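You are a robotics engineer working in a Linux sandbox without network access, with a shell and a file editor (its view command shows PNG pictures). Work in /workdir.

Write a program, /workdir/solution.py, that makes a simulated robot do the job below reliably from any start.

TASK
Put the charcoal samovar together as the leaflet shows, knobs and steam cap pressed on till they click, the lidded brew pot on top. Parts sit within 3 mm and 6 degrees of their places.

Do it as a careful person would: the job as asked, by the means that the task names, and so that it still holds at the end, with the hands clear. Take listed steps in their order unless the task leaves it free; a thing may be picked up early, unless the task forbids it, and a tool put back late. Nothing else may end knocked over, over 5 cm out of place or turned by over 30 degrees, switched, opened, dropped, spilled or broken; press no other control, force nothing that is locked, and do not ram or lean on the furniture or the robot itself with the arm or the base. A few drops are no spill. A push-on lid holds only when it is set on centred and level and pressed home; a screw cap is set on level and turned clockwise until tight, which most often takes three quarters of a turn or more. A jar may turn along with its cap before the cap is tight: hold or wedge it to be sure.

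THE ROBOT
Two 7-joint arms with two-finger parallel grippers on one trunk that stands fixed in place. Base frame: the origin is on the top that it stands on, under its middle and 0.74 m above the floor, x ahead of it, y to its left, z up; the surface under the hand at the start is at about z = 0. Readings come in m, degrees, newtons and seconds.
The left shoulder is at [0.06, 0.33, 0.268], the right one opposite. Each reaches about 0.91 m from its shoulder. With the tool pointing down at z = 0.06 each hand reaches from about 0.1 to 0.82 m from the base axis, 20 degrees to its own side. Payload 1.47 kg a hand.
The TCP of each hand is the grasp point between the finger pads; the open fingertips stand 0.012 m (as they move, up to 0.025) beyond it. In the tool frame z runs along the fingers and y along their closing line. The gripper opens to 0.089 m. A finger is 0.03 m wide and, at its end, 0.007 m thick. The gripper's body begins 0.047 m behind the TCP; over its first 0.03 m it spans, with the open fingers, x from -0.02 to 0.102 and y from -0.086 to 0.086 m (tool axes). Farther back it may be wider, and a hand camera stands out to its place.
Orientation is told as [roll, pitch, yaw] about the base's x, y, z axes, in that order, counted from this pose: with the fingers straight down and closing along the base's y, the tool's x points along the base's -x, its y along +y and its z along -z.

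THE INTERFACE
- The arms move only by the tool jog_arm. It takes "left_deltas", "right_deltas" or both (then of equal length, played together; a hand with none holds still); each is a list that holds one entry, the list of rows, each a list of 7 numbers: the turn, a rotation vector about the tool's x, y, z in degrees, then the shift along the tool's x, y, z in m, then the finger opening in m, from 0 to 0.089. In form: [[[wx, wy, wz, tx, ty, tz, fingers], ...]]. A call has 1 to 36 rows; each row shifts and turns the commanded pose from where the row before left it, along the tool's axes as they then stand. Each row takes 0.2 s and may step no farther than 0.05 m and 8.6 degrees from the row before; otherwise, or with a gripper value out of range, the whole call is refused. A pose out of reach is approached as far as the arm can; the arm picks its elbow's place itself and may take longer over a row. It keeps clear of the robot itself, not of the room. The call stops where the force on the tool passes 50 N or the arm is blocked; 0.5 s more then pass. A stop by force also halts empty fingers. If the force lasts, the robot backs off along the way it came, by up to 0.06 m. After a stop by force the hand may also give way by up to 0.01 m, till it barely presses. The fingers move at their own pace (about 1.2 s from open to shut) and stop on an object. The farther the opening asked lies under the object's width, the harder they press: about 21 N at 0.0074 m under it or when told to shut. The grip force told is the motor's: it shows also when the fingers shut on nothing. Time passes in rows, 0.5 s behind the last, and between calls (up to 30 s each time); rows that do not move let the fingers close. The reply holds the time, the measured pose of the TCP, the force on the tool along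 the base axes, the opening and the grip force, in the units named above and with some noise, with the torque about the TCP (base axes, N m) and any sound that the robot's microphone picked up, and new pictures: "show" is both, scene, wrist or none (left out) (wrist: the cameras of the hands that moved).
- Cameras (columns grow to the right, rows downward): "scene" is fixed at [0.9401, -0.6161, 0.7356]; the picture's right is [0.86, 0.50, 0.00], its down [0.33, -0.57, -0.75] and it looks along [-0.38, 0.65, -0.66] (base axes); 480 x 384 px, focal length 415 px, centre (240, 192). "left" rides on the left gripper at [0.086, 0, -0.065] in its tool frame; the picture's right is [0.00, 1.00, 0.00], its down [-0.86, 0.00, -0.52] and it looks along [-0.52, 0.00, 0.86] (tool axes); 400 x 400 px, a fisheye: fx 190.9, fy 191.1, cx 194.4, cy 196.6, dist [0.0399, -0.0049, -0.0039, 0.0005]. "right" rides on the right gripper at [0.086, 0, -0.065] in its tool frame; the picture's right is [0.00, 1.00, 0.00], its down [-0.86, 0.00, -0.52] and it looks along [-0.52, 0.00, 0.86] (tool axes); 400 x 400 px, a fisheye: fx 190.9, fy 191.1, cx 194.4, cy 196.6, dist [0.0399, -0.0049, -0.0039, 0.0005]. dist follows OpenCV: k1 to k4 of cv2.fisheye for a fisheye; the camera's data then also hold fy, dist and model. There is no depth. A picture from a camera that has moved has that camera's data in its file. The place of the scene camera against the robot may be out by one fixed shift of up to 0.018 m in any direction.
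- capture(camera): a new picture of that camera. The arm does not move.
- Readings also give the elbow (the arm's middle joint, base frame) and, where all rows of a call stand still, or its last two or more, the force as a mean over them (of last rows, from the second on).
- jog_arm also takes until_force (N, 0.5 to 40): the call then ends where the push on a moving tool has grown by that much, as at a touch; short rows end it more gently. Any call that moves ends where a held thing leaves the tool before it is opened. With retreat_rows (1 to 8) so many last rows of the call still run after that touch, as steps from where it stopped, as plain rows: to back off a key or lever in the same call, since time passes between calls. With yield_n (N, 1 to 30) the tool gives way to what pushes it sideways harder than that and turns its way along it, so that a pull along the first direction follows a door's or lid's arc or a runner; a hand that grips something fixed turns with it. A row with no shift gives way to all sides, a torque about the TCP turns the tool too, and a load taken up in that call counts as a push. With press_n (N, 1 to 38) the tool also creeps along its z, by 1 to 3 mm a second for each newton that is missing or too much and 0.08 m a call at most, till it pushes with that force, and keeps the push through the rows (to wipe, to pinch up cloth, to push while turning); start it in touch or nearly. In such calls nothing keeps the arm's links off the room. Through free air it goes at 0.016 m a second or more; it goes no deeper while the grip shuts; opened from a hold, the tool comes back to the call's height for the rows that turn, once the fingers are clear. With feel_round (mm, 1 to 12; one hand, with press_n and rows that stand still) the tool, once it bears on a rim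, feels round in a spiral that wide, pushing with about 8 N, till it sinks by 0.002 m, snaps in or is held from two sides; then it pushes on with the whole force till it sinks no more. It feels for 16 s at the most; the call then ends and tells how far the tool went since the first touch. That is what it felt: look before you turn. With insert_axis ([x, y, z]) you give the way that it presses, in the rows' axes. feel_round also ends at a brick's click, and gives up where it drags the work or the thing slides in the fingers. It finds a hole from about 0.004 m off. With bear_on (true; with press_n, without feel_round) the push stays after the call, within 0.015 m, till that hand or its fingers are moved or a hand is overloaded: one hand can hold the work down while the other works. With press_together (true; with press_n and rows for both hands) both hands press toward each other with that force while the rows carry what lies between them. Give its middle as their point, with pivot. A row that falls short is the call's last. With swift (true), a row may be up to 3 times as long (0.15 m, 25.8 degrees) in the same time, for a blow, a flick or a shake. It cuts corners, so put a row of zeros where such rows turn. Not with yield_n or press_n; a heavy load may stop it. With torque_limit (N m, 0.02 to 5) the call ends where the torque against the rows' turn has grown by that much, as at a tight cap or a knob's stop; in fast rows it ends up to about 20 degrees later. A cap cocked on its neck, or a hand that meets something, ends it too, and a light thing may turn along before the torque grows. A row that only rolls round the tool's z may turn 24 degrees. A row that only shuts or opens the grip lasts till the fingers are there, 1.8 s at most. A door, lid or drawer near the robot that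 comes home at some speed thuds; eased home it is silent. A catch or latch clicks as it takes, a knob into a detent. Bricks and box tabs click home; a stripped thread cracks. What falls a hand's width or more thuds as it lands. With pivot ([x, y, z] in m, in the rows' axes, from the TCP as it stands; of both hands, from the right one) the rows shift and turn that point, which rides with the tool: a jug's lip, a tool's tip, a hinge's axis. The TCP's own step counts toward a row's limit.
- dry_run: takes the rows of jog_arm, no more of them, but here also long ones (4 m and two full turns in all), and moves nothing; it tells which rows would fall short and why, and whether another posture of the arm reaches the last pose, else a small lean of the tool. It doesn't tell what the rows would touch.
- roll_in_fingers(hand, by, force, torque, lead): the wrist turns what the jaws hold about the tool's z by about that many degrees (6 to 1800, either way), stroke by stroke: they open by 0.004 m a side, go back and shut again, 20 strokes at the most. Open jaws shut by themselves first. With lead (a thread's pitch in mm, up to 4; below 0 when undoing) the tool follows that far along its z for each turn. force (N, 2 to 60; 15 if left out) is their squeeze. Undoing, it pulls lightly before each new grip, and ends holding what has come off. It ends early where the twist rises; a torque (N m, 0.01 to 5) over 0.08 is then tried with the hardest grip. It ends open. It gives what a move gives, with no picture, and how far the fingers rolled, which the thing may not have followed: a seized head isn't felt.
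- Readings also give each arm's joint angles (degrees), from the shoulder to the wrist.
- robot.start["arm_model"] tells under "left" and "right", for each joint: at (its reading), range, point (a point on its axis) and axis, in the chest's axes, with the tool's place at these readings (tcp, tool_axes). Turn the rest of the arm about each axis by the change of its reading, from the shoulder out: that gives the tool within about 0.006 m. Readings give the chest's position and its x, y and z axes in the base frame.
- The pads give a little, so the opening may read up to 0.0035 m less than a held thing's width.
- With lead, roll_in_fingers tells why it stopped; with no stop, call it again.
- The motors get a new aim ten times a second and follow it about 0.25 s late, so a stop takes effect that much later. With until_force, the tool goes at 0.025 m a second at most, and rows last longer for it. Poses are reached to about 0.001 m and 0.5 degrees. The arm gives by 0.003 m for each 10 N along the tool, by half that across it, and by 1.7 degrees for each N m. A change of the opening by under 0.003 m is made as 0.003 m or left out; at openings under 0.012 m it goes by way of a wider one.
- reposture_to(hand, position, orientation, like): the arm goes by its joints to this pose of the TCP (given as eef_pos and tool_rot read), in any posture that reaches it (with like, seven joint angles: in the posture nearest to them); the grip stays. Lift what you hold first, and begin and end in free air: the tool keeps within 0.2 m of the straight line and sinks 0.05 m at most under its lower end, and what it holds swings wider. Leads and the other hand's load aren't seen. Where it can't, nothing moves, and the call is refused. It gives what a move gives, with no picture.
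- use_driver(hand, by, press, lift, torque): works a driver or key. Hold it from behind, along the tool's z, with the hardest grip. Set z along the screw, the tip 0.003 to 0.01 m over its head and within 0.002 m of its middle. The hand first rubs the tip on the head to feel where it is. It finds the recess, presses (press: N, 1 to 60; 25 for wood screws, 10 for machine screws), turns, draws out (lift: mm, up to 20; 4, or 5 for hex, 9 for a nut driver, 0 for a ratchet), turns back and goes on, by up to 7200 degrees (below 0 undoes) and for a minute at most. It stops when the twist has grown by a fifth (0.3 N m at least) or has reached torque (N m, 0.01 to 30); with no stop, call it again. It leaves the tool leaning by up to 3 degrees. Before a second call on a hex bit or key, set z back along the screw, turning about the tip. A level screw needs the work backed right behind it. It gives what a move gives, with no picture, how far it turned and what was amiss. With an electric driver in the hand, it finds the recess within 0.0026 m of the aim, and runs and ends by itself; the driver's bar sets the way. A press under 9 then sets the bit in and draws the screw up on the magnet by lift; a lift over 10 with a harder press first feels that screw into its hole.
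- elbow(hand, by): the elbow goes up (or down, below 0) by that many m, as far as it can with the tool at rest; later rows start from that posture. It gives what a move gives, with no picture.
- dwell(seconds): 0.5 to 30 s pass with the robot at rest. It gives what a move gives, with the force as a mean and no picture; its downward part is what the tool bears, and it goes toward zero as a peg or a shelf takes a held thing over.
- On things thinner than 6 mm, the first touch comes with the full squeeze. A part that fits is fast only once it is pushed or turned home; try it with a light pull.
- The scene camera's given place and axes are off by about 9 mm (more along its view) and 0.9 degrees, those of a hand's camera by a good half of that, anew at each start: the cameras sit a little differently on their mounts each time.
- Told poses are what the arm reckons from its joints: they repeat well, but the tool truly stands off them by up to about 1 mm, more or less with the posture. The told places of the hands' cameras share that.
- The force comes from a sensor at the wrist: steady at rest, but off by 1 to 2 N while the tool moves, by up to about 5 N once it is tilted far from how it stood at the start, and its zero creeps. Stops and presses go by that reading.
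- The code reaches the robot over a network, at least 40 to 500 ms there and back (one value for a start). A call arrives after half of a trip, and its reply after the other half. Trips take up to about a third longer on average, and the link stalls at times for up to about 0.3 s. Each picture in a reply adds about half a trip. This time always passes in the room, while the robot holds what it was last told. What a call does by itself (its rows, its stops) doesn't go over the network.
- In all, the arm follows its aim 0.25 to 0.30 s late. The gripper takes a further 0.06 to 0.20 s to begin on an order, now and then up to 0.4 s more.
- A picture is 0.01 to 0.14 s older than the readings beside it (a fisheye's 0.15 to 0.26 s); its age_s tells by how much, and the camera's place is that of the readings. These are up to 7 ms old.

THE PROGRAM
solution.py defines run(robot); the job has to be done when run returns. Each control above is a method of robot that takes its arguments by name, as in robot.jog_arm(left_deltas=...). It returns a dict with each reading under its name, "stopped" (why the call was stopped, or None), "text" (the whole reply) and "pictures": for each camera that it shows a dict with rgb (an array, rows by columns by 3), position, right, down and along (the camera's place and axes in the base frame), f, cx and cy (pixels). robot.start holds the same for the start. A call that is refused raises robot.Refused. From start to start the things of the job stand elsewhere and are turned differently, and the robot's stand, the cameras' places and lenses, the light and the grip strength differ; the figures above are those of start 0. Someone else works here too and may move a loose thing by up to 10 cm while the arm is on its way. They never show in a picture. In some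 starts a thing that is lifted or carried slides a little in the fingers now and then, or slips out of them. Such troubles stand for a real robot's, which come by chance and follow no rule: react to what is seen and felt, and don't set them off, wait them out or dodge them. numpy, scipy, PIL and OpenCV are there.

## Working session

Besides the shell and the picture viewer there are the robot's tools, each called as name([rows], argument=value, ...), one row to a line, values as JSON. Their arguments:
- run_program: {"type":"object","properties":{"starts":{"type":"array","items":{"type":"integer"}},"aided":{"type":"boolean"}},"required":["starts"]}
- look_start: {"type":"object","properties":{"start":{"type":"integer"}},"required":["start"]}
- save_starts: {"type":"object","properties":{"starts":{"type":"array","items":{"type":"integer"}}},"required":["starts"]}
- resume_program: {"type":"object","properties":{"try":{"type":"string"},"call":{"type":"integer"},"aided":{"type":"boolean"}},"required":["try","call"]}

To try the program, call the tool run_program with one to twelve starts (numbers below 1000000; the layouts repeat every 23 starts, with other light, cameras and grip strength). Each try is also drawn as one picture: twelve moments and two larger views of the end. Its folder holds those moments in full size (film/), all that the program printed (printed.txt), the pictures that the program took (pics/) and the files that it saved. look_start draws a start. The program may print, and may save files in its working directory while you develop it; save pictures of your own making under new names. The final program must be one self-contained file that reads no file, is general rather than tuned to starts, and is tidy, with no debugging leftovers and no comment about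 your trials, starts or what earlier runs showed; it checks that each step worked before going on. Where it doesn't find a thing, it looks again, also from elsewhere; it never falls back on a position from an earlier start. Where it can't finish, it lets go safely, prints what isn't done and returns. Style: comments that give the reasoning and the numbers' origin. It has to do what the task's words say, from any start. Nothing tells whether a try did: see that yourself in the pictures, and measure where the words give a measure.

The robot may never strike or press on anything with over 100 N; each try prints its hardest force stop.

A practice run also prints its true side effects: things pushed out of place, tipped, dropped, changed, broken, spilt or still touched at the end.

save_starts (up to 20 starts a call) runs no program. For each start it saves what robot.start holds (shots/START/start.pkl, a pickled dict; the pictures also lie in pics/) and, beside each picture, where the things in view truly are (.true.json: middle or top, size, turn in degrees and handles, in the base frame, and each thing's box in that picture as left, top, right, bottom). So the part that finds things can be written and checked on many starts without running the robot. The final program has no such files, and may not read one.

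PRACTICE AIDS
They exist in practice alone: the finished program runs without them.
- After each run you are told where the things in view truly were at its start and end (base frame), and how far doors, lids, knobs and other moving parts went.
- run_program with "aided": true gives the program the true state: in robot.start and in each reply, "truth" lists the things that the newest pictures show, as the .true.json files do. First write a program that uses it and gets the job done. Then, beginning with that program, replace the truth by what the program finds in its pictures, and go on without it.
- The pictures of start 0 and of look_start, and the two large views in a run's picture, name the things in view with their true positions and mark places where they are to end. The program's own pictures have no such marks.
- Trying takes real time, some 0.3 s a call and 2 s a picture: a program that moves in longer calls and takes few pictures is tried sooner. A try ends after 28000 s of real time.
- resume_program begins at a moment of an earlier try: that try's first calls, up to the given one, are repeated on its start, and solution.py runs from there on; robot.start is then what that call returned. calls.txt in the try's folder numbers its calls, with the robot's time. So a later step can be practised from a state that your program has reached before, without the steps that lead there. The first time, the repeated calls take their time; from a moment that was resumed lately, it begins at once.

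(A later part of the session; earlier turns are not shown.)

```bash
cd /workdir; cat src/70_job.py
```

```text
# ---------------------------------------------------------------- the job

# The leaflet's steps in their order. Each part has its place on a base (mm, in the base's frame), is free of the
# others when entry mm above it, and finds its way in from about play mm off.
Step = namedtuple('Step', 'kind base place entry play')
STEPS = [Step(kind, base, Pose(np.array(at) * MM, turn(X * 90 * (kind is GRIP))), entry * MM, play * MM)
         for kind, base, at, entry, play in [
             (GRIP, SAMOVAR, (88, 0, 125.6), 13, 2), (GRIP, SAMOVAR, (-88, 0, 125.6), 13, 2),
             (KEY, SAMOVAR, (0, -88, 72.5), 18, 2.5), (FLUE, SAMOVAR, (0, 0, 66.4), 15, 3), (LID, SAMOVAR, (0, 0, 143), 43, 3),
             (CAP, LID, (0, 40, 13.5), 8, 1.5), (KNOB, LID, (40, 0, 14), 7.5, 1.5), (KNOB, LID, (-40, 0, 14), 7.5, 1.5),
             (CROWN, LID, (0, 0, 32), 11, 2.5), (POT, CROWN, (0, 0, 24), 10, 2.5), (POT_LID, POT, (0, 0, 45), 7, 2)]]
PRESSED = CAP, KNOB
SEARCH_ORDER = LID, FLUE, POT, CROWN, POT_LID, KEY, GRIP, KNOB, CAP  # large and plain ones first

SEEN = 0.35  # a thing that is there has about 0.6 of its edges borne out, one that is not about 0.2
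TOUCH = 3    # N, just over the noise of the force reading while the tool moves
BUMP = 7     # N, on ways that should be free
REGRASP = 1  # the cost of having to put a part down and take it anew


class Job:
    """Finds the things, and takes the steps one by one, each till it is seen or felt to have worked."""

    def __init__(self, robot):
        self.link, self.scene = Link(robot), Scene()
        self.arms = [Arm(self.link, name) for name in ('left', 'right')]
        self.surveys = self.tries = 0

    def seat_of(self, step):
        base = next(thing for thing in [self.scene.samovar] + self.scene.placed if thing.kind is step.base)
        return base.pose @ step.place

    # ------------------------------------------------------------ getting about

    def go(self, arm, goal, opening):
        up, down, joints = plan_route(self.scene, arm, goal, opening)
        if arm.off(up) > 1.5:
            arm.move(up, 0.015 if arm.load else 0.03)
        if not arm.load:
            arm.set_opening(opening)
        arm.swing_to(down, joints)
        arm.creep(goal, 0.01, BUMP)

    def park(self, arms):
        for arm in arms:
            if not arm.parked:
                self.go(arm, arm.berth, WIDE)

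    def travel(self, arm, goal, opening=WIDE):
        """Only one arm is over the table at a time."""
        self.park([other for other in self.arms if other is not arm])
        self.go(arm, goal, opening)

    # ------------------------------------------------------------ looking

    def look_at(self, target, distance, count, elevations, subject=None, arms=None):
        """Pictures of the target from several sides, by an empty hand: best the one that is out, else the nearer."""
        arms = sorted((arm for arm in arms or self.arms if not arm.load),
                      key=lambda arm: np.linalg.norm(arm.chain.shoulder - target) + 0.1 * arm.parked)
        for arm in arms:
            poses = viewpoints(self.scene, arm, target, distance, count, elevations, subject)
            if len(poses) >= (2 if arm is arms[-1] else count):
                views = []
                for pose in poses:
                    self.travel(arm, pose)
                    views.append(arm.look())
                return views
        raise Trouble('no hand finds room to look from')

    def survey(self, arm):
        """Pictures of that arm's half of the table; each survey is taken from other places."""
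        self.surveys += 1
        shift = 0.06 * heading(110 * self.surveys) * (self.surveys > 2)
        return self.look_at(np.array([0.52, arm.chain.side * 0.27, 0]) + shift, 0.325, 6, (63, 75), arms=[arm])

    def calibrate(self, arm):
        """Finds the samovar and corrects the mount of that hand's camera on it. Gives a survey by that hand."""
        for _ in range(3):
            arm.camera.mount = Pose()
            wide = self.survey(arm)
            body = find_standing(BODY, [Evidence(view, []) for view in wide], (0.3, -0.3), (0.8, 0.3), 0.02, [0])
            self.scene.samovar = self.scene.samovar or Thing(SAMOVAR, body.pose)
            self.scene.move_samovar(Pose(body.pose.p, self.scene.samovar.pose.R))
            near = self.look_at(body.pose.p + 0.11 * Z, 0.2, 5, (50, 75), self.scene.samovar, [arm])
            samovar = find_samovar(SAMOVAR, near, [], body.pose.p, calibrate=True)
            samovar = fit(samovar, near + wide, [], level(0.003, 2), (4, 3, 2, 2, 1.5, 1.5), calibrate=True)
            if min(support(samovar, [view], [])[0] for view in near) > SEEN and self.bears_out(samovar, near, []) > 0.45:
                self.scene.move_samovar(samovar.pose)
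                return wide
        raise Trouble('the samovar is not found')

    def take_bearings(self):
        scene = self.scene
        views = [view for arm in self.arms for view in self.calibrate(arm)]
        evidence = [Evidence(view, scene.things()) for view in views]
        scene.leaflet = find_leaflet(evidence, scene.things())
        for e in evidence:
            e.explain(scene.leaflet)
        scene.boards = find_boards(evidence, scene.things())
        scene.fixtures = find_fixtures(scene.boards, views, scene.things())
        self.find_parts(evidence)

    def find_parts(self, evidence):
        """Looks for all parts that are not accounted for."""
        scene = self.scene
        missing = Counter(step.kind for step in STEPS) - Counter(part.kind for part in scene.placed + scene.loose)
        for kind in sorted(missing.elements(), key=SEARCH_ORDER.index):
            if part := find_part(kind, evidence, scene.things(), scene.ground):
                scene.loose.append(part)
                for e in evidence:
                    e.explain(part)

    def review(self):
        """Finds the samovar anew, and all that lies on the table."""
        scene = self.scene
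        scene.loose = [part for part in scene.loose if part.aloft]
        views = [view for arm in self.arms for view in self.survey(arm)]
        self.refind_samovar()
        self.find_parts([Evidence(view, scene.things()) for view in views])

    @staticmethod
    def bears_out(samovar, views, others):
        """The support for the samovar's place and, by its fittings, for its turn; 1 if too little of it shows.
        The thin fittings blur more than the rest and get about 0.75 of its support."""
        parts = (samovar, others, 1), (Thing(FITTINGS, samovar.pose), others + [samovar], 0.75)
        shares = [(*support(thing, views, hiders), usual) for thing, hiders, usual in parts]
        return min([1] + [share / usual for share, length, usual in shares if length > 150])

    def track_samovar(self, views, others):
        """Follows small shifts of the samovar, which slides at a light push. Tells if it is still there."""
        samovar = fit(self.scene.assembly, views, others, level(0.003, 2), (6, 4, 3, 2, 1.5))
        if self.bears_out(samovar, views, others) < SEEN:
            return False
        self.scene.move_samovar(samovar.pose)
        return True

    def refind_samovar(self):
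        scene = self.scene
        for distance in (0.28, 0.34):
            views = self.look_at(scene.samovar.pose.p + Z * scene.top / 2, distance, 3, (58, 70), scene.samovar)
            others = scene.things(scene.samovar, *scene.placed)
            samovar = find_samovar(scene.whole, views, others, scene.samovar.pose.p)
            if self.bears_out(samovar, views, others) > SEEN:
                return scene.move_samovar(samovar.pose)
        raise Trouble('the samovar is not found again')

    def seek(self, kind, near, views, ruled_out):
        """A part of that kind that is not known yet: in these views, else on a new survey of the nearer half of the
        table, else of both. Till all is seen, a doubtful find does not count."""
        scene = self.scene
        arms = sorted(self.arms, key=lambda arm: np.linalg.norm(arm.chain.shoulder - near))
        for arm, least in zip([None] + arms, (0.8, 0.75, 0.4)):
            views = views + self.survey(arm) if arm else views
            evidence = [Evidence(view, scene.things()) for view in views]
            if views and (part := find_part(kind, evidence, scene.things(), scene.ground, ruled_out, least)):
                scene.loose.append(part)
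                return part
        raise Trouble(f'the {kind.name} is not found')

    def locate(self, kind, near):
        """The loose part of that kind which is nearest to a place, as close pictures show it."""
        scene, ruled_out = self.scene, []
        known = [part for part in scene.loose if part.kind is kind]
        part = min(known, key=lambda p: np.linalg.norm(p.middle - near)) if known else self.seek(kind, near, [], [])
        while True:
            views = self.look_at(part.middle, 0.13 + kind.radius, 3, (58, 45, 72), part)
            found, value = examine(part, views, scene.things(part), scene.ground)
            if value > SEEN:
                part.pose = found.pose
                return part
            scene.loose.remove(part)
            ruled_out.append(part.middle)
            if len(ruled_out) > 3:
                raise Surprise(f'the {kind.name} is not where it seemed to be')
            part = self.seek(kind, part.middle, views, ruled_out)

    def check_load(self, arm, view, lifted=True):
        held, share = find_load(arm.held, view, self.scene.things(), lifted)
        if share > 0.7 * SEEN:
            arm.load = Thing(held.kind, view.tool.inv @ held.pose)

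    # ------------------------------------------------------------ taking and putting

    def take(self, part, plan):
        arm, grasp, others = plan.arm, plan.grasp, self.scene.things(part)
        tool = part.pose @ grasp.pose
        self.travel(arm, tool.shifted(-HOVER * tool.axis), plan.opening)
        view = arm.look()
        seen = fit(part, [view], others, level(0.0015, 2), (3, 2, 1.5))
        share, length = support(seen, [view], others)
        if length > 20 and share < 0.7 * SEEN:
            raise Trouble(f'the {part.kind.name} has moved')
        part.pose = seen.pose
        tool = part.pose @ grasp.pose
        arm.settle(tool.shifted(-HOVER * tool.axis), 1.5)
        try:
            arm.creep(tool, 0.005, 5)
            arm.settle(tool, 0.7)
            arm.set_opening(0)
            if abs(arm.width - grasp.width) > 0.0035:
                raise Trouble(f'the fingers did not close on the {part.kind.name} as they should')
        except Trouble:
            arm.let_go(plan.opening)
            raise
        # The pads have drawn the part to their middle; across them it is where it lay.
        load = grasp.pose.inv.shifted((tool.p - arm.pose.p) @ tool.R * (1, 0, 1))
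        arm.load, arm.load_width, arm.taken_at = Thing(part.kind, load), arm.width, arm.pose
        self.scene.loose.remove(part)
        self.check_load(arm, arm.look(), lifted=False)
        arm.move(arm.pose.shifted(Z * LIFT), 0.008)

    def release(self, arm, opening):
        part = arm.held
        self.scene.loose.append(part)
        arm.let_go(opening)
        return part

    @staticmethod
    def aim(arm, destination, now=None):
        """The tool's pose and the opening for putting the load there, as it now sits in the fingers."""
        placing = destination.best(arm, arm.grasp, now=now)
        if not placing:
            raise Trouble(f'the {arm.load.kind.name} cannot be put down the way it is held')
        return placing.pose @ arm.grasp.pose, placing.opening

    def put_aside(self, arm, destination):
        tool, _ = self.aim(arm, destination)
        self.travel(arm, tool.shifted(Z * (destination.rise + 0.01)))
        self.check_load(arm, arm.look())
        tool, opening = self.aim(arm, destination, arm.pose)
        arm.settle(tool.shifted(Z * destination.rise), 1.5)
        arm.move(tool.shifted(-Z * 0.008), 0.002, TOUCH)
        self.release(arm, opening)

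    def shove(self, part):
        arm, tool, stroke = plan_shove(self.scene, self.arms, part)
        self.travel(arm, tool.shifted(-HOVER * tool.axis), 0)
        arm.creep(tool, 0.005, 5)
        arm.settle(tool, 0.7)
        arm.move(tool.shifted(stroke), 0.004, BUMP)
        part.pose = part.pose.shifted(unit(stroke) * max(span(arm.pose.p, tool.p) - 0.012, 0))
        arm.let_go(0)

    def line_up(self, arm, step):
        """Brings the load close over its seat, guided by pictures that show both. Gives the aim."""
        scene, tool = self.scene, None

        def aim(now):
            destination = onto(scene, arm.load, self.seat_of(step))
            return *self.aim(arm, destination, now), destination.rise

        for _ in range(4):
            tool, _, rise = aim(tool)
            self.travel(arm, tool.shifted(Z * rise))
            view = arm.look()
            self.check_load(arm, view)
            if not self.track_samovar([view], [arm.held]):
                self.refind_samovar()
                continue
            tool = aim(tool)[0]
            arm.creep(tool.shifted(Z * rise), 0.01, BUMP)
            arm.creep(tool.shifted(Z * (step.entry + 0.006)), 0.004, TOUCH + 1)
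            view = arm.look()
            self.check_load(arm, view)
            if self.track_samovar([view], [arm.held]):
                return aim(tool)[:2]
        raise Trouble(f'the {step.kind.name} could not be lined up')

    def feel_in(self, arm, tool, step):
        """Lowers the load till it is home, with the tool at that pose. Where it lands on a rim, it hops round
        the aim: feeling sideways would drag the samovar along. 8 N is the most that does not slide a part, and bends
        the arm by up to 5 mm. A part that has clicked is not lifted again, as it would take the lid along."""
        for hop in [0 * X] + [ring * step.play * heading(yaw + 30 * ring) for ring in (1, 2) for yaw in range(0, 360, 60)]:
            over = tool.shifted(hop + Z * (step.entry + 0.004))
            if hop.any():
                arm.move(Pose(at_height(arm.pose.p, over.p[2]), over.R), 0.005)
            arm.settle(over, 0.4)
            for force in (TOUCH, 8, 8):
                arm.move(tool.shifted(hop - Z * 0.008), 0.002, force)
                gap = arm.pose.p[2] - tool.p[2]
                if gap < -0.006:
                    raise Trouble(f'the {step.kind.name} met no seat')
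                if gap < 0.0025:
                    return
                if gap > step.entry - 0.003 and not self.link.clicked:
                    break
            if self.link.clicked:
                return
        raise Trouble(f'the {step.kind.name} does not go in')

    def sits(self, part, step):
        """The task allows 3 mm and 6 degrees, and the lid only 4.3 degrees, which shift its pins by 3 mm; the rest is
        for the error of the measurement. A part that is still to be pressed home only has to be on its pin."""
        shift, tilt = difference(part, self.seat_of(step))
        if step.kind in PRESSED:
            return shift < 0.005 and tilt < 20
        return shift < 0.0025 and tilt < (3.3 if step.kind is LID else 4.5)

    def confirm(self, part, step):
        scene, kind = self.scene, step.kind
        views = self.look_at(part.middle, 0.13 + kind.radius, 2 + (kind is LID), (45, 58, 35), part)
        if not self.track_samovar(views, [part]):
            self.refind_samovar()
        others = scene.things(part)
        found = fit(Thing(kind, self.seat_of(step)), views, others, loose(0.002, 3), (5, 4, 3, 2, 1.5))
        if kind is LID:
            found = fit(with_pins_found(found, views, others), views, others, loose(0.001, 2), (2, 1.5))
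        if support(found, views, others)[0] < SEEN or not self.sits(found, step):
            raise Trouble(f'the {kind.name} does not sit right')
        part.pose = found.pose

    def press(self, part, step):
        """A part slides in the fingers long before it clicks, so it is pressed with the shut fingertips. Such a fit
        may take about 35 N; the robot stops by itself at 50."""
        part.pose = self.seat_of(step)
        arm, tool = plan_press(self.scene, self.arms, part)
        self.travel(arm, tool.shifted(Z * 0.015), 0)
        arm.settle(tool.shifted(Z * 0.015), 0.7)
        felt = arm.move(tool.shifted(-Z * 0.005), 0.002, TOUCH) and arm.pose.p[2] > tool.p[2] - 0.003
        if felt and not self.link.clicked:
            arm.press_down(42)
        arm.move(tool.shifted(Z * 0.02), 0.005)
        if not (felt or self.link.clicked):
            raise Trouble(f'the {part.kind.name} is not felt on its seat')

    # ------------------------------------------------------------ one step

    def best_move(self, part, seat, detours=True):
        """The cost of the best move that takes the part to its seat or to where it is better to take, its plan, and
        that resting place. A detour that does not right the part is judged together with the move after it, and grows
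        dearer with each try, lest the part be carried round for ever."""
        scene, best = self.scene, (np.inf, None, None)
        ready = part.kind in (GRIP, KEY) or not part.tipped
        if plan := ready and plan_move(scene, self.arms, part, onto(scene, part, seat)):
            best = plan.cost, plan, None
        for rest, rights_it in resting_places(scene, self.arms, part, seat.p) if best[0] > 2 * REGRASP else ():
            if plan := (rights_it or detours) and plan_move(scene, self.arms, part, rest, best[0] - REGRASP):
                cost = plan.cost + REGRASP
                if not rights_it:
                    lying, part.pose = part.pose, plan.placing.pose
                    cost += min(self.best_move(part, seat, False)[0], 20) + 0.5 * self.tries
                    part.pose = lying
                best = min(best, (cost, plan, rest), key=lambda move: move[0])
        return best

    def choose(self, part, step):
        """What to move, how, and where to unless it is the seat: the part, or else a neighbour that is in the way."""
        scene, seat = self.scene, self.seat_of(step)
        _, plan, rest = self.best_move(part, seat)
        if plan:
            return part, plan, rest
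        for other in [other for other in scene.loose if other is not part and span(other.middle, part.middle) < 0.13]:
            scene.loose.remove(other)
            in_the_way = self.best_move(part, seat)[1]
            scene.loose.append(other)
            if in_the_way:
                other = self.locate(other.kind, other.middle)
                for rest, _ in resting_places(scene, self.arms, other, seat.p):
                    if plan := plan_move(scene, self.arms, other, rest):
                        return other, plan, rest
        return part, None, None

    def advance(self, step):
        """Moves one part, and gives it if it has come to its place."""
        part = self.locate(step.kind, self.seat_of(step).p)
        if not self.sits(part, step):
            part, plan, destination = self.choose(part, step)
            if not plan:
                return self.shove(part)
            self.take(part, plan)
            if destination:
                return self.put_aside(plan.arm, destination)
            tool, opening = self.line_up(plan.arm, step)
            self.feel_in(plan.arm, tool, step)
            part = self.release(plan.arm, opening)
            if step.kind not in PRESSED:
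                self.confirm(part, step)
        if step.kind in PRESSED and not self.link.clicked:
            self.press(part, step)
        return part

    def free_hands(self):
        """A part that was lost is looked for under the hand. One that is still held is put down on a board, or failing
        that where it was taken."""
        scene = self.scene
        for arm in self.arms:
            if arm.load and not arm.gripping:
                part, seat, arm.load = arm.held, self.seat_of(STEPS[len(scene.placed)]), None
                fallen = part.pose.shifted(-Z * (part.cloud[:, 2] - scene.ground(part.cloud)).min())
                scene.loose.append(Thing(part.kind, seat if span(part.middle, seat.p) < 0.015 else fallen))
            if arm.load:
                places = resting_places(scene, [arm], arm.held, scene.samovar.pose.p)
                if destination := next((place for place, _ in places if place.best(arm, arm.grasp)), None):
                    self.put_aside(arm, destination)
                else:
                    self.travel(arm, arm.taken_at.shifted(Z * LIFT))
                    arm.move(arm.taken_at, 0.002, TOUCH)
                    self.release(arm, min(arm.load_width + 0.01, WIDE))

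    def do(self, step):
        """After a surprise, and after every third other trouble, the whole table is looked over."""
        scene, doubts = self.scene, 0
        self.link.clicked = False
        for self.tries in range(20):
            try:
                self.free_hands()
                if doubts >= 3:
                    doubts = 0
                    self.review()
                if part := self.advance(step):
                    break
            except Trouble as trouble:
                print(f'Trying again: {trouble}.')
                doubts += 3 if isinstance(trouble, Surprise) else 1
        else:
            raise Trouble(f'the {step.kind.name} could not be put in its place')
        if step.kind in PRESSED and not self.link.clicked:
            print(f'The {step.kind.name} was pressed hard, but no click was heard.')
        # A seated part is level at its seat's height. Sight errs as much as the hand, so the part counts as halfway
        # between where it was seen and where it belongs; that also keeps errors from adding up in the stack.
        seat = self.seat_of(step)
        yaw = (bearing(seat.R.T @ part.pose.R[:, 0]) + 90) % 180 - 90 if step.kind.period else 0
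        part.pose = Pose(at_height((part.middle + seat.p) / 2, seat.p[2]), turn(Z * yaw / 2) @ seat.R)
        scene.loose.remove(part)
        scene.set_placed(scene.placed + [part])


def run(robot):
    job = Job(robot)
    try:
        job.take_bearings()
        for step in STEPS:
            job.do(step)
    except Trouble as trouble:
        print(f'Giving up: {trouble}. Not in place:', ', '.join(step.kind.name for step in STEPS[len(job.scene.placed):]))
    try:
        job.free_hands()
        job.park(job.arms)
    except Trouble as trouble:
        print(f'The hands are not clear: {trouble}.')
```

```bash
cd /workdir; cat src/60_plan.py
```

```text
# ---------------------------------------------------------------- planning grasps and views
# Costs are in one measure: 1 is about as bad as a joint at its limit or a gap that has all but closed.

HOVER = 0.045  # the open hand stops this far back from a grasp to look
LIFT = 0.025   # a part goes straight up by this much first, which takes the key out of its holder
MOST_LEAN = 62  # at more the gripper's side meets the table

# Where a part can be pinched: the height on its axis and the width there, how far the fingertips should reach past
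# that point (all mm), the directions of the closing line, and a cost. Holds by the ends are for tight places.
AROUND = [heading(azimuth) for azimuth in range(0, 360, 15)]
HOLDS = {GRIP: [(0, 18, 7, AROUND, 0), (0, 55, 7, (Z, -Z), 1.5)],
         KEY: [(38.2, 5.8, 10, (Y, -Y), 0), (38.2, 31.8, 7, (X, -X), 0.5), (38.2, 31.8, 4.5, (X, -X), 0.7),
               (18.75, 18, 6, AROUND, 1)],
         FLUE: [(107, 32, 12, AROUND, 0.2), (13, 32, 12, AROUND, 0.2), (60, 32, 12, AROUND, 0)],
         LID: [(26, 43.2, 6.5, AROUND, 0)],
         CAP: [(11, 16.8, 6, AROUND, 0), (4, 16.8, 6, AROUND, 0.2), (8.85, 17.7, 6, (Z, -Z), 1)],
         KNOB: [(16.6, 19.6, 7.5, AROUND, 0), (4, 17.2, 5, AROUND, 0.5), (10.4, 20.8, 6, (Z, -Z), 1)],
         CROWN: [(28.6, 58, 8.6, AROUND, 0), (3, 43.8, 5, AROUND, 0.5), (17, 34, 12, (Z, -Z), 1)],
         POT: [(32, 58, 12, AROUND, 0)],
         POT_LID: [(20, 13.6, 5.5, AROUND, 0), (8, 40, 6, AROUND, 0.5)]}

Grasp = namedtuple('Grasp', 'pose width cost')  # pose: of the tool, in the part's frame
Placing = namedtuple('Placing', 'cost pose opening')  # pose: of the part
Plan = namedtuple('Plan', 'cost arm grasp opening placing')


@cache
def grasps_of(kind):
    """The holds with the hand pitched about the closing line, and with the part in the middle of the pads or near
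    a corner of them, which lets a leaning hand come closer to the ground."""
    grasps = []
    for height, width, depth, lines, cost in HOLDS[kind]:
        frames = [Pose(Z * height * MM, swing(Y, line)) for line in lines]
        for pitch, side, past in product(range(0, 360, 10), (0, 5, -5, 9.5, -9.5, 12, -12), {depth, min(depth - 2, 5)}):
            R = turn(Y * pitch) @ DOWN
            tool = Pose(-R @ (side * MM, 0, tip_of(width * MM) - past * MM), R)
            grasps += [Grasp(frame @ tool, width * MM, cost + (side / 15) ** 2 + 0.05 * (depth - past)) for frame in frames]
    return grasps


def symmetries(kind, period=None):
    """The turns of a part about its middle that change nothing."""
    return [Pose().nudged(np.r_[0, 0, 0, flip, 0, 0], kind.middle) @ Pose(R=turn(Z * spin))
            for flip in (0, 180)[:1 + kind.reversible] for spin in range(0, 360, period or kind.period or 15)]


def lean_cost(downward, easy=MOST_LEAN):
    lean = np.degrees(np.arccos(np.clip(downward, -1, 1)))
    return np.where(lean <= min(1.35 * easy, MOST_LEAN), (lean / easy) ** 2, np.inf)


class Destination:
    """Where a part may be put: in any of the attitudes at any of the level sites, each a pose with a cost.
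    by_ends tells whether it may be held by its ends for that."""

    def __init__(self, space, attitudes, sites, easy_lean, rise, by_ends=True):
        self.space, self.easy_lean, self.rise, self.by_ends, self.known = space, easy_lean, rise, by_ends, {}
        self.attitudes, self.sites = attitudes, sorted(sites, key=lambda site: site[0])
        self.costs = np.array([cost for cost, _ in attitudes])
        self.ups = np.array([pose.R[2] for _, pose in attitudes])

    def priors(self, axes):
        """The cost of each attitude for a tool that points along these axes of the part."""
        return lean_cost(-axes @ self.ups.T, self.easy_lean) + self.costs

    def visit(self, arm, tool, width):
        """The cost of setting down with the tool at that pose, and the opening to let go with."""
        key = arm.name, width, *np.round(tool.p, 4), *np.round(tool.R.ravel(), 2)
            # Where a corner of the pads meets the ground first, the part may fall the last few millimetres.
            fall = max(MM - self.space.height(tool, hand_at(width)), 0)
            cost, opening = fall / 0.004 if fall < 0.006 else np.inf, None
            tool = tool.shifted(Z * fall)
            for pose in (tool, tool.shifted(Z * self.rise)):
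                if cost < np.inf:
                    cost += self.space.strain(arm, pose) / 2
            if cost < np.inf:
                narrowness, opening = self.space.access(tool, width, self.rise, (0.012, 0.007))
                cost += narrowness
            self.known[key] = cost, opening

    def best(self, arm, grasp, limit=np.inf, now=None):
        """The best placing under the limit for a part in that grasp, or None; near the tool's pose now, if given."""
        priors, best = self.priors(grasp.pose.axis), None
        for k in np.argsort(priors):
            for site_cost, site in self.sites:
                pose = site @ self.attitudes[k][1]
                cost, tool = priors[k] + site_cost, pose @ grasp.pose
                if cost >= limit - 0.05:
                    break
                if now:
                    cost += np.linalg.norm(turn_of(now.R.T @ tool.R)) / 40 + span(now.p, tool.p) / 0.05
                if cost < limit:
                    more, opening = self.visit(arm, tool, grasp.width)
                    if cost + more < limit:
                        best, limit = Placing(cost + more, pose, opening), cost + more
        return best


def onto(scene, part, seat):
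    """A part's seat as a destination. The part comes in from above all that is built, and the hand stays near
    upright. The key alone, which hardly stands by itself, may be brought straight from lying with a leaning hand.
    Fingers on a part's ends would land on the seat: even a grip is only 2 mm longer than its forks at each end."""
    kind = part.kind
    rise = scene.top + 0.02 - Thing(kind, seat).cloud[:, 2].min()
    return Destination(scene.space(part), [(0, Pose(R=seat.R) @ s) for s in symmetries(kind)], [(0, Pose(seat.p))],
                       MOST_LEAN if kind is KEY else 32, rise, by_ends=False)


def aside(scene, part, arms, tilts, bound_for):
    """A free spot on a board as a destination, for the part tilted in one of these ways (cost, degrees). The spot is
    within easy reach of the arm that is nearest now, and of the other if only that can go on to where it is bound."""
    kind = part.kind
    attitudes = []
    for (cost, tilt), spin in product(tilts, symmetries(kind, 15)):
        pose = Pose(R=turn(X * tilt)) @ spin
        attitudes.append((cost, pose.shifted(-at_height(pose(kind.middle), pose(kind.cloud)[:, 2].min()))))
    half = np.array(BOARD_HALF) * MM - kind.high[1] - 0.025
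    spots = np.vstack([board.pose(at_height(lattice(-half, half, 0.015).reshape(-1, 2), BOARD_TOP * MM))
                       for board in scene.boards])
    taken = np.vstack([thing.cloud for thing in scene.things(*scene.boards)])
    room = KDTree(taken[:, :2]).query(spots[:, :2])[0] - span(attitudes[-1][1](kind.cloud), 0).max()
    costs = np.where(room > 0.008, np.maximum(1 - room / 0.06, 0) ** 2, np.inf) + span(spots, part.middle)
    arm = min(arms, key=lambda arm: span(arm.chain.shoulder, part.middle))
    for carrier in [arm] if span(arm.chain.shoulder, bound_for) < 0.68 else arms:
        costs += np.maximum(span(spots, carrier.chain.shoulder) - 0.56, 0) / 0.05
    space, sites = scene.space(part), []
    # A site is turned so that a hand can lean over it from the side to which the part's top is tilted.
    leaning = Pose(0.035 * Z, turn(X * 45) @ turn(Z * 90) @ DOWN)
    while len(sites) < 48 and costs.min() < np.inf:
        spot, cost = spots[costs.argmin()], costs.min()
        costs[span(spots, spot) < 0.05] = np.inf
        for yaw in (0, 30, 150, 180, 210, 330):
            site = Pose(spot, turn(Z * (bearing(spot - arm.chain.shoulder) + yaw)))
            ease = min(space.strain(arm, tool) + 2 - space.room(tool, hand_at(0.04), most=0.02) / 0.01
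                       for tool in (site @ leaning, site @ leaning @ Pose(R=turn(Z * 180))))
            sites.append((cost + min(ease, 1.5), site))
    return Destination(space, attitudes, sites, MOST_LEAN, LIFT)


def resting_places(scene, arms, part, bound_for):
    """Where a part can be put to be taken anew, and whether that rights it: on its foot, or else on its side,
    tilted as it is seen to lie. A squat part may be let go over its foot at up to 0.6 of the tilt that topples it."""
    kind = part.kind
    if kind is not GRIP:
        topple = bearing((kind.middle[2], kind.cloud[kind.cloud[:, 2] < 0.2 * MM, 0].max()))
        tilts = [(1.5, 0)] if kind is KEY else [(0, 0), (0.5, 0.4 * topple), (1.5, 0.6 * topple)]
        yield aside(scene, part, arms, tilts, bound_for), part.tipped
    if part.tipped or kind is KEY:
        tilts = [(0, {KEY: 100, CAP: 97}.get(kind, 90 if kind.reversible else 85))] + [(0.5, 120)] * (kind in (KNOB, CAP))
        yield aside(scene, part, arms, tilts, bound_for), False


def plan_move(scene, arms, part, destination, limit=np.inf):
    """The best arm, grasp and placing to bring the part to the destination at a cost under the limit, or None."""
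    space, own = scene.space(part), Space([part], scene.floor)
    grasps = [grasp for grasp in grasps_of(part.kind) if destination.by_ends or abs(grasp.pose.R[2, 1]) < 0.5]
    axes = np.array([grasp.pose.axis for grasp in grasps])
    # A part that is held far to one side of its middle would swing down in the fingers.
    levers = span(part.pose([grasp.pose(Z * tip_of(grasp.width)) for grasp in grasps]), part.middle)
    picking = (np.array([grasp.cost for grasp in grasps]) + lean_cost(-axes @ part.pose.R[2])
               + (np.maximum(levers - 0.02, 0) / 0.02) ** 2)
    priors = picking + destination.priors(axes).min(1) + (destination.sites or [(np.inf,)])[0][0]
    best = Plan(limit, *[None] * 4)
    for k in np.argsort(priors):
        if priors[k] >= best.cost - 0.15:
            break
        grasp = grasps[k]
        tool = part.pose @ grasp.pose
        if space.height(tool, hand_at(grasp.width)) < 0.0007 or own.room(tool, hand_at(grasp.width + 0.0015)) <= 0:
            continue
        narrowness = None
        for arm in arms:
            strain = sum(space.strain(arm, pose) for pose in (tool, tool.shifted(-HOVER * tool.axis))) / 2
            if priors[k] + strain >= best.cost:
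                continue
            if narrowness is None:
                narrowness, opening = space.access(tool, grasp.width, 2 * LIFT, (0.02, 0.011, 0.006))
                if opening and own.room(tool, hand_at(opening), np.linspace(0, -HOVER, 6)[:, None] * tool.axis) < MM:
                    narrowness = np.inf
            cost = picking[k] + strain + narrowness
            if cost < best.cost and (placing := destination.best(arm, grasp, best.cost - cost)):
                best = Plan(cost + placing.cost, arm, grasp, opening, placing)
    return best if best.arm else None


def plan_shove(scene, arms, part):
    """For a part that cannot be grasped where it lies: the arm, the tool pose beside it, and the stroke with which
    the shut fingertips push it to a place with more room and in easier reach, away from the table's far edge."""
    space, own, hand = scene.space(part), Space([part], scene.floor), hand_at(0)
    things, footprints = KDTree(space.points), KDTree(space.points[:, :2])
    tightest, options = min(things.query(part.cloud)[0].min(), 0.003), []
    for way, length in product(AROUND, (0.04, 0.07, 0.1)):
        path, end = np.linspace(0, length, 12)[:, None] * way, part.middle + length * way
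        if (FIELD[0, 0] + 0.05 < end[0] < max(part.middle[0] - 0.01, 0.64)
                and things.query(part.cloud + path[:, None])[0].min() >= tightest):
            reach = min(span(end, arm.chain.shoulder) for arm in arms)
            cost = max(0.08 - footprints.query(end[:2])[0], 0) / 0.02 + max(reach - 0.56, 0) / 0.05 + length / 0.2
            options += [(cost + lean_cost(np.cos(np.radians(pitch))), way, length, turn(Z * spin) @ turn(Y * pitch) @ DOWN)
                        for spin in bearing(way) + np.arange(0, 360, 90) for pitch in range(-60, 61, 15)]
    for _, way, length, R in sorted(options, key=lambda option: option[0]):
        # The lowest edge of the fingertips begins 2 mm over the ground and 2 cm behind the part, which leaves a gap of 12 mm.
        corners = hand.corners @ R.T
        lowest = corners[corners[:, 2] < corners[:, 2].min() + MM].mean(0)
        behind = 0.02 + ((part.middle - part.cloud) @ way).max()
        tool = Pose(at_height(part.middle - behind * way, scene.ground(part.cloud).max() + 0.002) - lowest, R)
        stroke, coming = (length + 0.012) * way, np.linspace(0, -HOVER, 5)[:, None] * tool.axis
        shifts = np.vstack([coming, np.linspace(0, 1, 12)[:, None] * stroke, stroke + coming])
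        if space.height(tool, hand) > 0 and own.room(tool, hand, coming) > 0.002 and space.room(tool, hand, shifts) > 0.003:
            for arm in sorted(arms, key=lambda arm: span(arm.chain.shoulder, part.middle)):
                if all(space.strain(arm, tool.shifted(shift)) < 2.5 for shift in (0 * Z, coming[-1], stroke, shifts[-1])):
                    return arm, tool, stroke
    raise Trouble(f'no hand can get at the {part.kind.name}')


def plan_press(scene, arms, part):
    """The arm and the tool pose with which the shut fingertips rest on top of a part.
    A hand that has to lean touches with the outer edge of one tip, 7 mm from the middle."""
    destination, options = onto(scene, part, part.pose), []
    for arm, lean in product(arms, range(-30, 31, 10)):
        R = turn(X * lean) @ DOWN
        contact = (0, -0.007 * np.sign(lean), tip_of(0))
        grasp = Grasp(Pose(Z * part.kind.high[2] - R @ contact, R), 0, 0)
        if placing := destination.best(arm, grasp):
            options.append((placing.cost + 0.3 * arm.parked, arm, placing.pose @ grasp.pose))
    if not options:
        raise Trouble(f'no hand can get at the {part.kind.name} to press it')
    return min(options, key=lambda option: option[0])[1:]


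def viewpoints(scene, arm, target, distance, count, elevations, subject=None):
    """Up to count tool poses from which the camera sees the target from different sides, in an order that turns
    the wrist one way. subject is the thing that is looked at."""
    space, hiders = scene.space(), scene.things(subject)
    outward = np.cross(unit(at_height(target - arm.chain.shoulder, 0)), Z)
    options = []
    for yaw, elevation, farther, lean in product(range(0, 360, 20), elevations, (1, 1.3, 1.7), (0, 15, 30)):
        direction = turn(Z * yaw) @ turn(Y * elevation) @ -X
        R = turn(outward * lean) @ turn(Z * yaw) @ DOWN
        if angle(R @ LENS.axis, -direction) < 35:
            cost = 2 * (farther - 1) + lean / 40 + abs(elevation - elevations[0]) / 40
            options.append((cost, direction, Pose(target + farther * distance * direction - R @ LENS.p, R)))

    @cache
    def cost_of(k):
        cost, direction, tool = options[k]
        eye, hand = tool(LENS.p), hand_at(WIDE)
        if (space.height(tool, hand) < 0.015 or space.strain(arm, tool) == np.inf or space.room(tool, hand, most=0.015) < 0.015
                or hand.cast(LENS.p, -direction[None] @ tool.R, 0.005)[0] < np.inf):
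            return np.inf
        rays = unit(target + 0.008 * SIGHTS[::20] - eye)
        hidden = np.min([np.full(len(rays), 9)] + [thing.cast(eye, rays)[0] for thing in hiders], 0)
        return cost + space.strain(arm, tool) + 3 * np.mean(hidden < np.linalg.norm(target - eye) - 0.02)

    chosen = []
    spacing = min(55, 170 / count)
    for _ in range(count):
        crowding = [sum(4 * max(1 - angle(direction, options[j][1]) / spacing, 0) ** 2 for j in chosen)
                    for _, direction, _ in options]
        best, least = None, 5
        for k in sorted(range(len(options)), key=lambda k: options[k][0] + crowding[k]):
            if options[k][0] + crowding[k] < least - 0.05 and cost_of(k) + crowding[k] < least:
                best, least = k, cost_of(k) + crowding[k]
        chosen += [] if best is None else [best]
    poses = sorted((options[k][2] for k in set(chosen)), key=lambda tool: arm.chain.solve(tool)[6])
    return poses if arm.read('joint angles')[6] < 0 else poses[::-1]


def plan_route(scene, arm, goal, opening):
    """The lowest way to the goal: straight up to a first pose, by the joints to a second (given with its joint
    angles), straight down. Since anything may have been moved by 10 cm, it passes over the height of the tallest
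    loose part, and over the samovar's within that much of it."""
    chain, space = arm.chain, scene.space()
    tallest = max([0.065] + [top for part in scene.loose if (top := part.cloud[:, 2].max()) < 0.14])
    hands = Hand(arm.width, arm.load), Hand(arm.width if arm.load else opening, arm.load)

    def raised(pose, hand, height):
        """Where the arm can't reach so high, or something overhangs, the pose is drawn back as well."""
        low, needed = chain.solve(pose), space.room(pose, hand, most=0.002)
        inward, back = unit(at_height(chain.shoulder - pose.p, 0)), -at_height(pose.axis, 0)
        for aside_by in (0 * Z, 0.03 * inward, 0.06 * back, 0.06 * inward, 0.12 * back, 0.1 * inward, *0.06 * np.array(AROUND[::3])):
            shift = Z * max(height - pose.p[2], 0) + aside_by
            q = chain.solve(pose.shifted(shift))
            if (q is not None and q[3] > 22 and q[5] > 8 and abs(q[6]) < 172 and (low is None or abs(q[6] - low[6]) < 90)
                    and space.room(pose, hand, np.linspace(0, 1, 10)[1:, None] * shift, 0.002) >= needed - 0.001):
                return pose.shifted(shift), q
        return None

    def clear(q):
        tool, hand = chain.forward(q)[0], hands[1]
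        corners = tool(hand.corners)
        if scene.samovar:
            near = span(corners, scene.samovar.pose.p) < 0.2
            if (corners[:, 2] < np.where(near, scene.top, tallest) + 0.015).any():
                return False
        return space.height(tool, hand) > 0.015 and space.room(tool, hand, most=0.02) == 0.02 and space.link_room(chain, q) > 0

    for height in np.arange(min(arm.pose.p[2], goal.p[2]), 0.45, 0.025):
        up, down = raised(arm.pose, hands[0], height), raised(goal, hands[1], height)
        if up and down and all(map(clear, np.linspace(up[1], down[1], int(abs(down[1] - up[1])[:6].max() / 2
                                                                          + abs(down[1] - up[1])[6] / 15) + 2))):
            return up[0], *down
    raise Trouble(f'the {arm.name} arm finds no free way')
```

```bash
cd /workdir; cat src/55_scene.py src/50_arm.py
```

```text
# ---------------------------------------------------------------- what is known of the table

class Scene:
    """The things as they are believed to lie. Parts are loose, placed on the samovar, or in a hand and in no list."""

    def __init__(self):
        self.samovar = self.leaflet = self.fixtures = None
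        self.boards, self.loose, self.placed = [], [], []
        self.whole = SAMOVAR

    def things(self, *but):
        known = [self.samovar, self.leaflet, self.fixtures, *self.boards, *self.loose, *self.placed]
        return [thing for thing in known if thing and thing not in but]

    @property
    def assembly(self):
        """The samovar and what is on it, as one thing."""
        return Thing(self.whole, self.samovar.pose)

    @property
    def top(self):
        return self.whole.high[2]

    def set_placed(self, parts):
        self.placed = parts
        pieces = [piece.moved(self.samovar.pose.inv @ part.pose) for part in parts for piece in part.kind.shape.pieces]
        self.whole = Kind(SAMOVAR.name, SAMOVAR.shape.pieces + pieces, 2, period=360)

    def move_samovar(self, pose):
        for part in self.placed:
            part.pose = pose @ self.samovar.pose.inv @ part.pose
        self.samovar.pose = pose

    def ground(self, points):
        """The height of the table or board under points; or of the ring lid, on which a small part can come to lie."""
        height = np.zeros(points.shape[:-1])
        for board in self.boards:
            local = abs(board.pose.inv(points))
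            height[(local[..., 0] < BOARD_HALF[0] * MM) & (local[..., 1] < BOARD_HALF[1] * MM)] = BOARD_TOP * MM
        for lid in (part for part in self.placed if part.kind is LID):
            height[span(points, lid.pose.p) < 0.045] = lid.pose.p[2] + 0.014
        return height

    def floor(self, points):
        """How low a hand may go. Before the things are found, it stays over the samovar's 0.15 m and, near the
        robot, over the leaflet's 0.265 m. Later it keeps over the tea glasses that stand beyond the left board."""
        if not self.boards:
            return np.where(points[..., 0] < FIELD[0, 0] + 0.02, 0.275, 0.155)
        beyond = points[..., 1] > max(board.pose.p[1] for board in self.boards) + 0.26
        return np.where(beyond, 0.11, self.ground(points))

    def space(self, *but):
        return Space(self.things(*but), self.floor)


class Space:
    """The room that some things and the floor leave for a hand and its arm."""

    EASY = 0.008  # more room than this round the hand is no gain

    def __init__(self, things, floor):
        self.floor, self.strains = floor, {}
        self.points = np.asfortranarray(np.vstack([np.zeros((0, 3))] + [thing.cloud for thing in things]))
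        # The leaflet is found to within a centimetre or so, and a touch high up could tip it.
        self.slack = np.concatenate([[]] + [np.minimum(thing.cloud[:, 2] / 12, 0.015) * (thing.kind is LEAFLET)
                                            for thing in things])
        # What the arm's links could meet: a sample of all that is tall, and all of the leaflet's top edge.
        self.tall = np.union1d(np.flatnonzero(self.points[:, 2] > 0.08)[::5], np.flatnonzero(self.points[:, 2] > 0.26))

    def height(self, tool, hand):
        """Of the hand's lowest corner over the floor."""
        corners = tool(hand.corners)
        return (corners[:, 2] - self.floor(corners)).min()

    def room(self, tool, hand, shifts=((0, 0, 0),), most=EASY):
        """The narrowest gap between the things and the hand at that pose, shifted in these ways."""
        shifts = np.array(shifts) @ tool.R
        local = tool.R.T @ (self.points.T - tool.p[:, None])

        def within(points, slack, low, high):
            outside = np.maximum(low[:, None] - points, points - high[:, None])
            return np.flatnonzero(np.maximum(np.maximum(*outside[:2]), outside[2]) < most + slack)

        near = within(local, self.slack, hand.low + shifts.min(0), hand.high + shifts.max(0))
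        local, slack = local[:, near], self.slack[near]
        for shift in shifts:
            if most > 0:
                near = within(local, slack, hand.low + shift, hand.high + shift)
                most = (hand.distance(local[:, near].T - shift) - slack[near]).min(initial=most)
        return most

    def link_room(self, chain, joints):
        """The narrowest gap between the things and the arm's links, which are 55 mm in radius. Near the shoulder
        the upper arm is thicker: with the second joint at 52 degrees, it comes down on the leaflet's edge there."""
        tall = self.points[self.tall]
        room = (52 - joints[1]) * 0.003 if (np.linalg.norm(tall - chain.shoulder, axis=1) < 0.18).any() else 1
        for a, b in pairwise(chain.forward(joints)[1][[0, 2, 3, 4, 6]]):
            off = tall - a
            off -= np.clip(off @ (b - a) / ((b - a) @ (b - a)), 0, 1)[:, None] * (b - a)
            room = (np.linalg.norm(off, axis=1) - self.slack[self.tall] - 0.055).min(initial=room)
        return room

    def strain(self, arm, tool):
        """0 for an easy posture, growing towards the limits, inf beyond them. The limits keep off the stretched
        elbow, the straight wrist (where the arm flips), the ends of the joints' ranges, the things and the parked
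        hand. A hand that leans sideways needs some of the last joint's range to rise. Like poses share one answer."""
        key = arm.name, *np.round(tool.p / 0.01), *np.round(tool.R.ravel() / 0.03)
        if key not in self.strains:
            q = arm.chain.solve(tool)
            margins = np.array([-1] if q is None else [
                q[3] - 30, 172 - q[3], q[5] - 14, 150 - q[5], 110 - abs(q[4]), 168 - abs(q[6]) - abs(q[4]) / 2,
                self.link_room(arm.chain, q) / MM, 220 + arm.chain.side * tool.p[1] / MM])
            self.strains[key] = np.inf if margins.min() < 0 else (np.maximum(1 - margins / 25, 0) ** 2).sum()
        return self.strains[key]

    def access(self, tool, width, rise, clearances):
        """The cost of the narrow places for a hand that carries a part straight up or down by rise, and that
        comes or goes along its fingers, opened by one of the clearances; and the best opening."""
        carrying = self.room(tool, hand_at(width), np.arange(0, rise + MM, 0.0125)[:, None] * Z)
        best = np.inf, None
        for k, clearance in enumerate(clearances):
            opening = min(width + clearance, WIDE)
            room = self.room(tool, hand_at(opening), np.linspace(0, -HOVER, 4)[:, None] * tool.axis, carrying)
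            # Under 3 mm, the errors of sight and a slight slide in the fingers begin to add up to a touch.
            cost = (1 - room / self.EASY) ** 2 + 2 * max(1 - room / 0.003, 0) + 0.3 * k
            if room > 0.001 and cost < best[0]:
                best = cost, opening
            if room == carrying:
                break
        return best
# ---------------------------------------------------------------- the arms

DOWN = np.diag([-1.0, 1.0, -1.0])  # the tool's axes at roll = pitch = yaw = 0


class Trouble(Exception):
    """A step did not go as it should."""


class Surprise(Trouble):
    """The things do not lie as they are believed to."""


class Chain:
    """Kinematics of one arm, from the joint axes that the robot tells."""

    def __init__(self, model, chest):
        self.at = np.array(model['at'])
        self.points = chest(model['point'])
        self.axes = unit(np.array(model['axis'])) @ chest.R.T
        u, _, vt = np.linalg.svd(np.array(model['tool_axes']).T)
        self.tool = chest @ Pose(model['tcp'], u @ vt)
        self.shoulder = self.points[0]
        self.side = np.sign(self.shoulder[1])

    def forward(self, joints):
        """The tool's pose, and a point and the direction of each joint axis."""
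        R, p, points, axes = np.eye(3), np.zeros(3), [], []
        for point, axis, change in zip(self.points, self.axes, joints - self.at):
            points.append(R @ point + p)
            axes.append(R @ axis)
            R = R @ turn(axis * change)
            p = points[-1] - R @ point
        return Pose(p, R) @ self.tool, np.array(points), np.array(axes)

    def solve(self, pose):
        """Joint angles for the pose with the elbow straight up (third joint at 0), or None."""
        wrist = pose.p - 0.247 * pose.axis - self.shoulder
        if np.linalg.norm(wrist) > 0.72:  # the links from the shoulder to the wrist, laid end to end
            return None
        yaw = bearing((swing(pose.axis, -Z) @ pose.R @ DOWN)[:, 0])
        joints = np.array([-self.side * bearing(wrist), 20, 0, 100, 0, 60,
                           self.side * ((yaw - bearing(wrist)) % 360 - 180)])
        used = [0, 1, 3, 4, 5, 6]
        for _ in range(12):
            tool, points, axes = self.forward(joints)
            error = np.concatenate([pose.p - tool.p, 0.3 * cv2.Rodrigues(pose.R @ tool.R.T)[0].ravel()])
            if np.linalg.norm(error) < 0.0005:
                joints[6] = (joints[6] + 180) % 360 - 180
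                return joints
            slope = np.hstack([np.cross(axes, tool.p - points), 0.3 * axes])[used]
            step = np.degrees(np.linalg.solve(slope @ slope.T + 2e-5 * np.eye(6), slope @ error))
            joints[used] += step * min(1, 25 / np.abs(step).max())
        return None


class Link:
    """The robot, its newest readings, and whether it has heard a click."""

    def __init__(self, robot):
        self.robot, self.reading, self.clicked = robot, robot.start, False

    def call(self, tool, **arguments):
        """Tells why the call was stopped, or None."""
        try:
            self.reading = getattr(self.robot, tool)(**arguments)
        except self.robot.Refused as refusal:
            raise Trouble(f'{tool} was refused: {refusal}') from refusal
        self.clicked |= any(sound in str(self.reading.get('heard')) for sound in ('snap', 'click'))
        return self.reading['stopped']


class Arm:
    """One hand, its camera and the moves that it can make. load is the held part, in the tool frame."""

    def __init__(self, link, name):
        self.link, self.name, self.camera = link, name, Camera()
        start = link.reading
        self.chain = Chain(start['arm_model'][name], Pose(start['chest position'], np.array(start['chest axes']).T))
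        self.opening, self.load, self.load_width, self.taken_at = WIDE, None, 0, None
        self.berth = Pose([0.3, self.chain.side * 0.47, 0.33], turn(Z * 180) @ DOWN)  # beside the leaflet, out of the way

    def read(self, key):
        return np.array(self.link.reading[f'{self.name}_{key}'])

    @property
    def pose(self):
        R = Rotation.from_euler('xyz', self.read('tool_rot'), degrees=True).as_matrix()
        return Pose(self.read('eef_pos'), R @ DOWN)

    @property
    def width(self):
        return float(self.read('grip_width'))

    @property
    def gripping(self):
        """The pads give by up to 3.5 mm; fingers that have closed farther have lost the part."""
        return self.width > self.load_width - 0.0035

    @property
    def parked(self):
        return np.linalg.norm(self.pose.p - self.berth.p) < 0.02

    @property
    def held(self):
        """The load in the base frame."""
        return Thing(self.load.kind, self.pose @ self.load.pose)

    @property
    def grasp(self):
        return Grasp(self.load.pose.inv, round(self.load_width, 4), 0)

    def look(self):
        picture = self.link.robot.capture(camera=self.name)['pictures'][self.name]
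        return View(picture, self.camera, self.pose, self.width)

    def jog(self, steps, **options):
        """Play rows of turn and shift with the present opening; tells why they were stopped, or None."""
        rows = [[*map(float, step), float(self.opening)] for step in steps]
        return self.link.call('jog_arm', **{f'{self.name}_deltas': [rows]}, **options)

    def set_opening(self, opening):
        """A row that only moves the fingers lasts till they are there."""
        if opening != self.opening:
            self.opening = opening
            self.jog([np.zeros(6)])

    def check(self, stopped, goal):
        """A move must end at its goal with the load in the hand; one that is out of reach ends without a word."""
        if self.load and not self.gripping:
            raise Trouble(f'the {self.load.kind.name} slipped out of the fingers')
        if stopped:
            raise Surprise(f'the {self.name} arm was stopped: {stopped}')
        if goal and np.linalg.norm(self.pose.p - goal.p) > 0.005:
            raise Trouble(f'the {self.name} arm fell short')

    def move(self, goal, step=0.03, touch=None):
        """Go straight to the goal, a step (m) a row. With touch, stop at that force (N), and tell if it came."""
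        start = self.pose
        twist, shift = turn_of(start.R.T @ goal.R), goal.p - start.p
        n = int(max(np.linalg.norm(shift) / step, np.linalg.norm(twist) / 5)) + 1
        steps = [np.r_[twist / n, shift / n @ start.R @ turn(twist * k / n)] for k in range(n)] + [np.zeros(6)]
        for first in range(0, n, 35):
            stopped = self.jog(steps[first:first + 35 + (first + 35 >= n)], **{'until_force': touch} if touch else {})
            touched = bool(touch and stopped and 'as was asked' in stopped)
            self.check(not touched and stopped, not touched and first + 35 >= n and goal)
            if touched:
                return True
        return False

    def off(self, goal):
        """How far the tool is from the goal, in mm or degrees, whichever is more."""
        return max(np.linalg.norm(self.pose.p - goal.p) / MM, np.linalg.norm(turn_of(self.pose.R.T @ goal.R)))

    def creep(self, goal, step, force):
        """Go a way that should be free, and back off if it is not."""
        start = self.pose
        if self.off(goal) > 1.5 and self.move(goal, step, force):
            self.move(self.pose.shifted(0.01 * unit(start.p - goal.p)))
            raise Surprise(f'the {self.name} hand met something on its way')

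    def settle(self, goal, within):
        """A move ends up to 1.7 mm off; a second and third bring the tool within half a millimetre."""
        for _ in range(3):
            if self.off(goal) > within:
                self.move(goal, 0.01)

    def press_down(self, force):
        """From a touch, push straight down till something clicks or that force is reached, and ease off again.
        The arm gives by 0.3 to 0.6 mm a newton, and outward as well as up, which would tip the samovar: so it is
        led inward as it goes, and each step makes up for the drift and the sideways force of the last."""
        spot, zero = self.pose.p, self.read('ft_force')
        inward, gone, rest = unit(at_height(self.chain.shoulder - spot, 0)), np.zeros(3), [np.zeros(6)]
        for _ in range(20):
            push = self.read('ft_force') - zero
            if self.link.clicked or push[2] > force or spot[2] - self.pose.p[2] > 0.008:
                break
            step = np.clip((force - push[2]) * 0.3 * MM, 1.5 * MM, 4 * MM) * (0.3 * inward - Z)
            step += at_height(0.7 * (spot - self.pose.p) + 0.12 * MM * push, 0)
            gone += step
            if self.jog([np.r_[0, 0, 0, step @ self.pose.R]] + rest):
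                return  # a stop has eased off already
        self.jog([np.r_[0, 0, 0, -gone @ self.pose.R / 4]] * 4 + rest)

    def let_go(self, opening):
        """Open, and draw back along the fingers."""
        self.load = None
        self.set_opening(opening)
        self.move(self.pose.shifted(-HOVER * self.pose.axis), 0.008)

    def swing_to(self, goal, joints, splits=2):
        """Go by the joints. Unlike a jog, which lets the elbow wander sideways, this keeps it up.
        A swing that is refused for its wide arc is made in halves."""
        orientation = Rotation.from_matrix(goal.R @ DOWN).as_euler('xyz', degrees=True)
        try:
            stopped = self.link.call('reposture_to', hand=self.name, position=goal.p.tolist(),
                                     orientation=orientation.tolist(), like=joints.tolist())
        except Trouble:
            if not splits:
                raise
            halfway = (self.read('joint angles') + joints) / 2
            self.swing_to(self.chain.forward(halfway)[0], halfway, splits - 1)
            return self.swing_to(goal, joints, splits - 1)
        self.check(stopped, goal)
```

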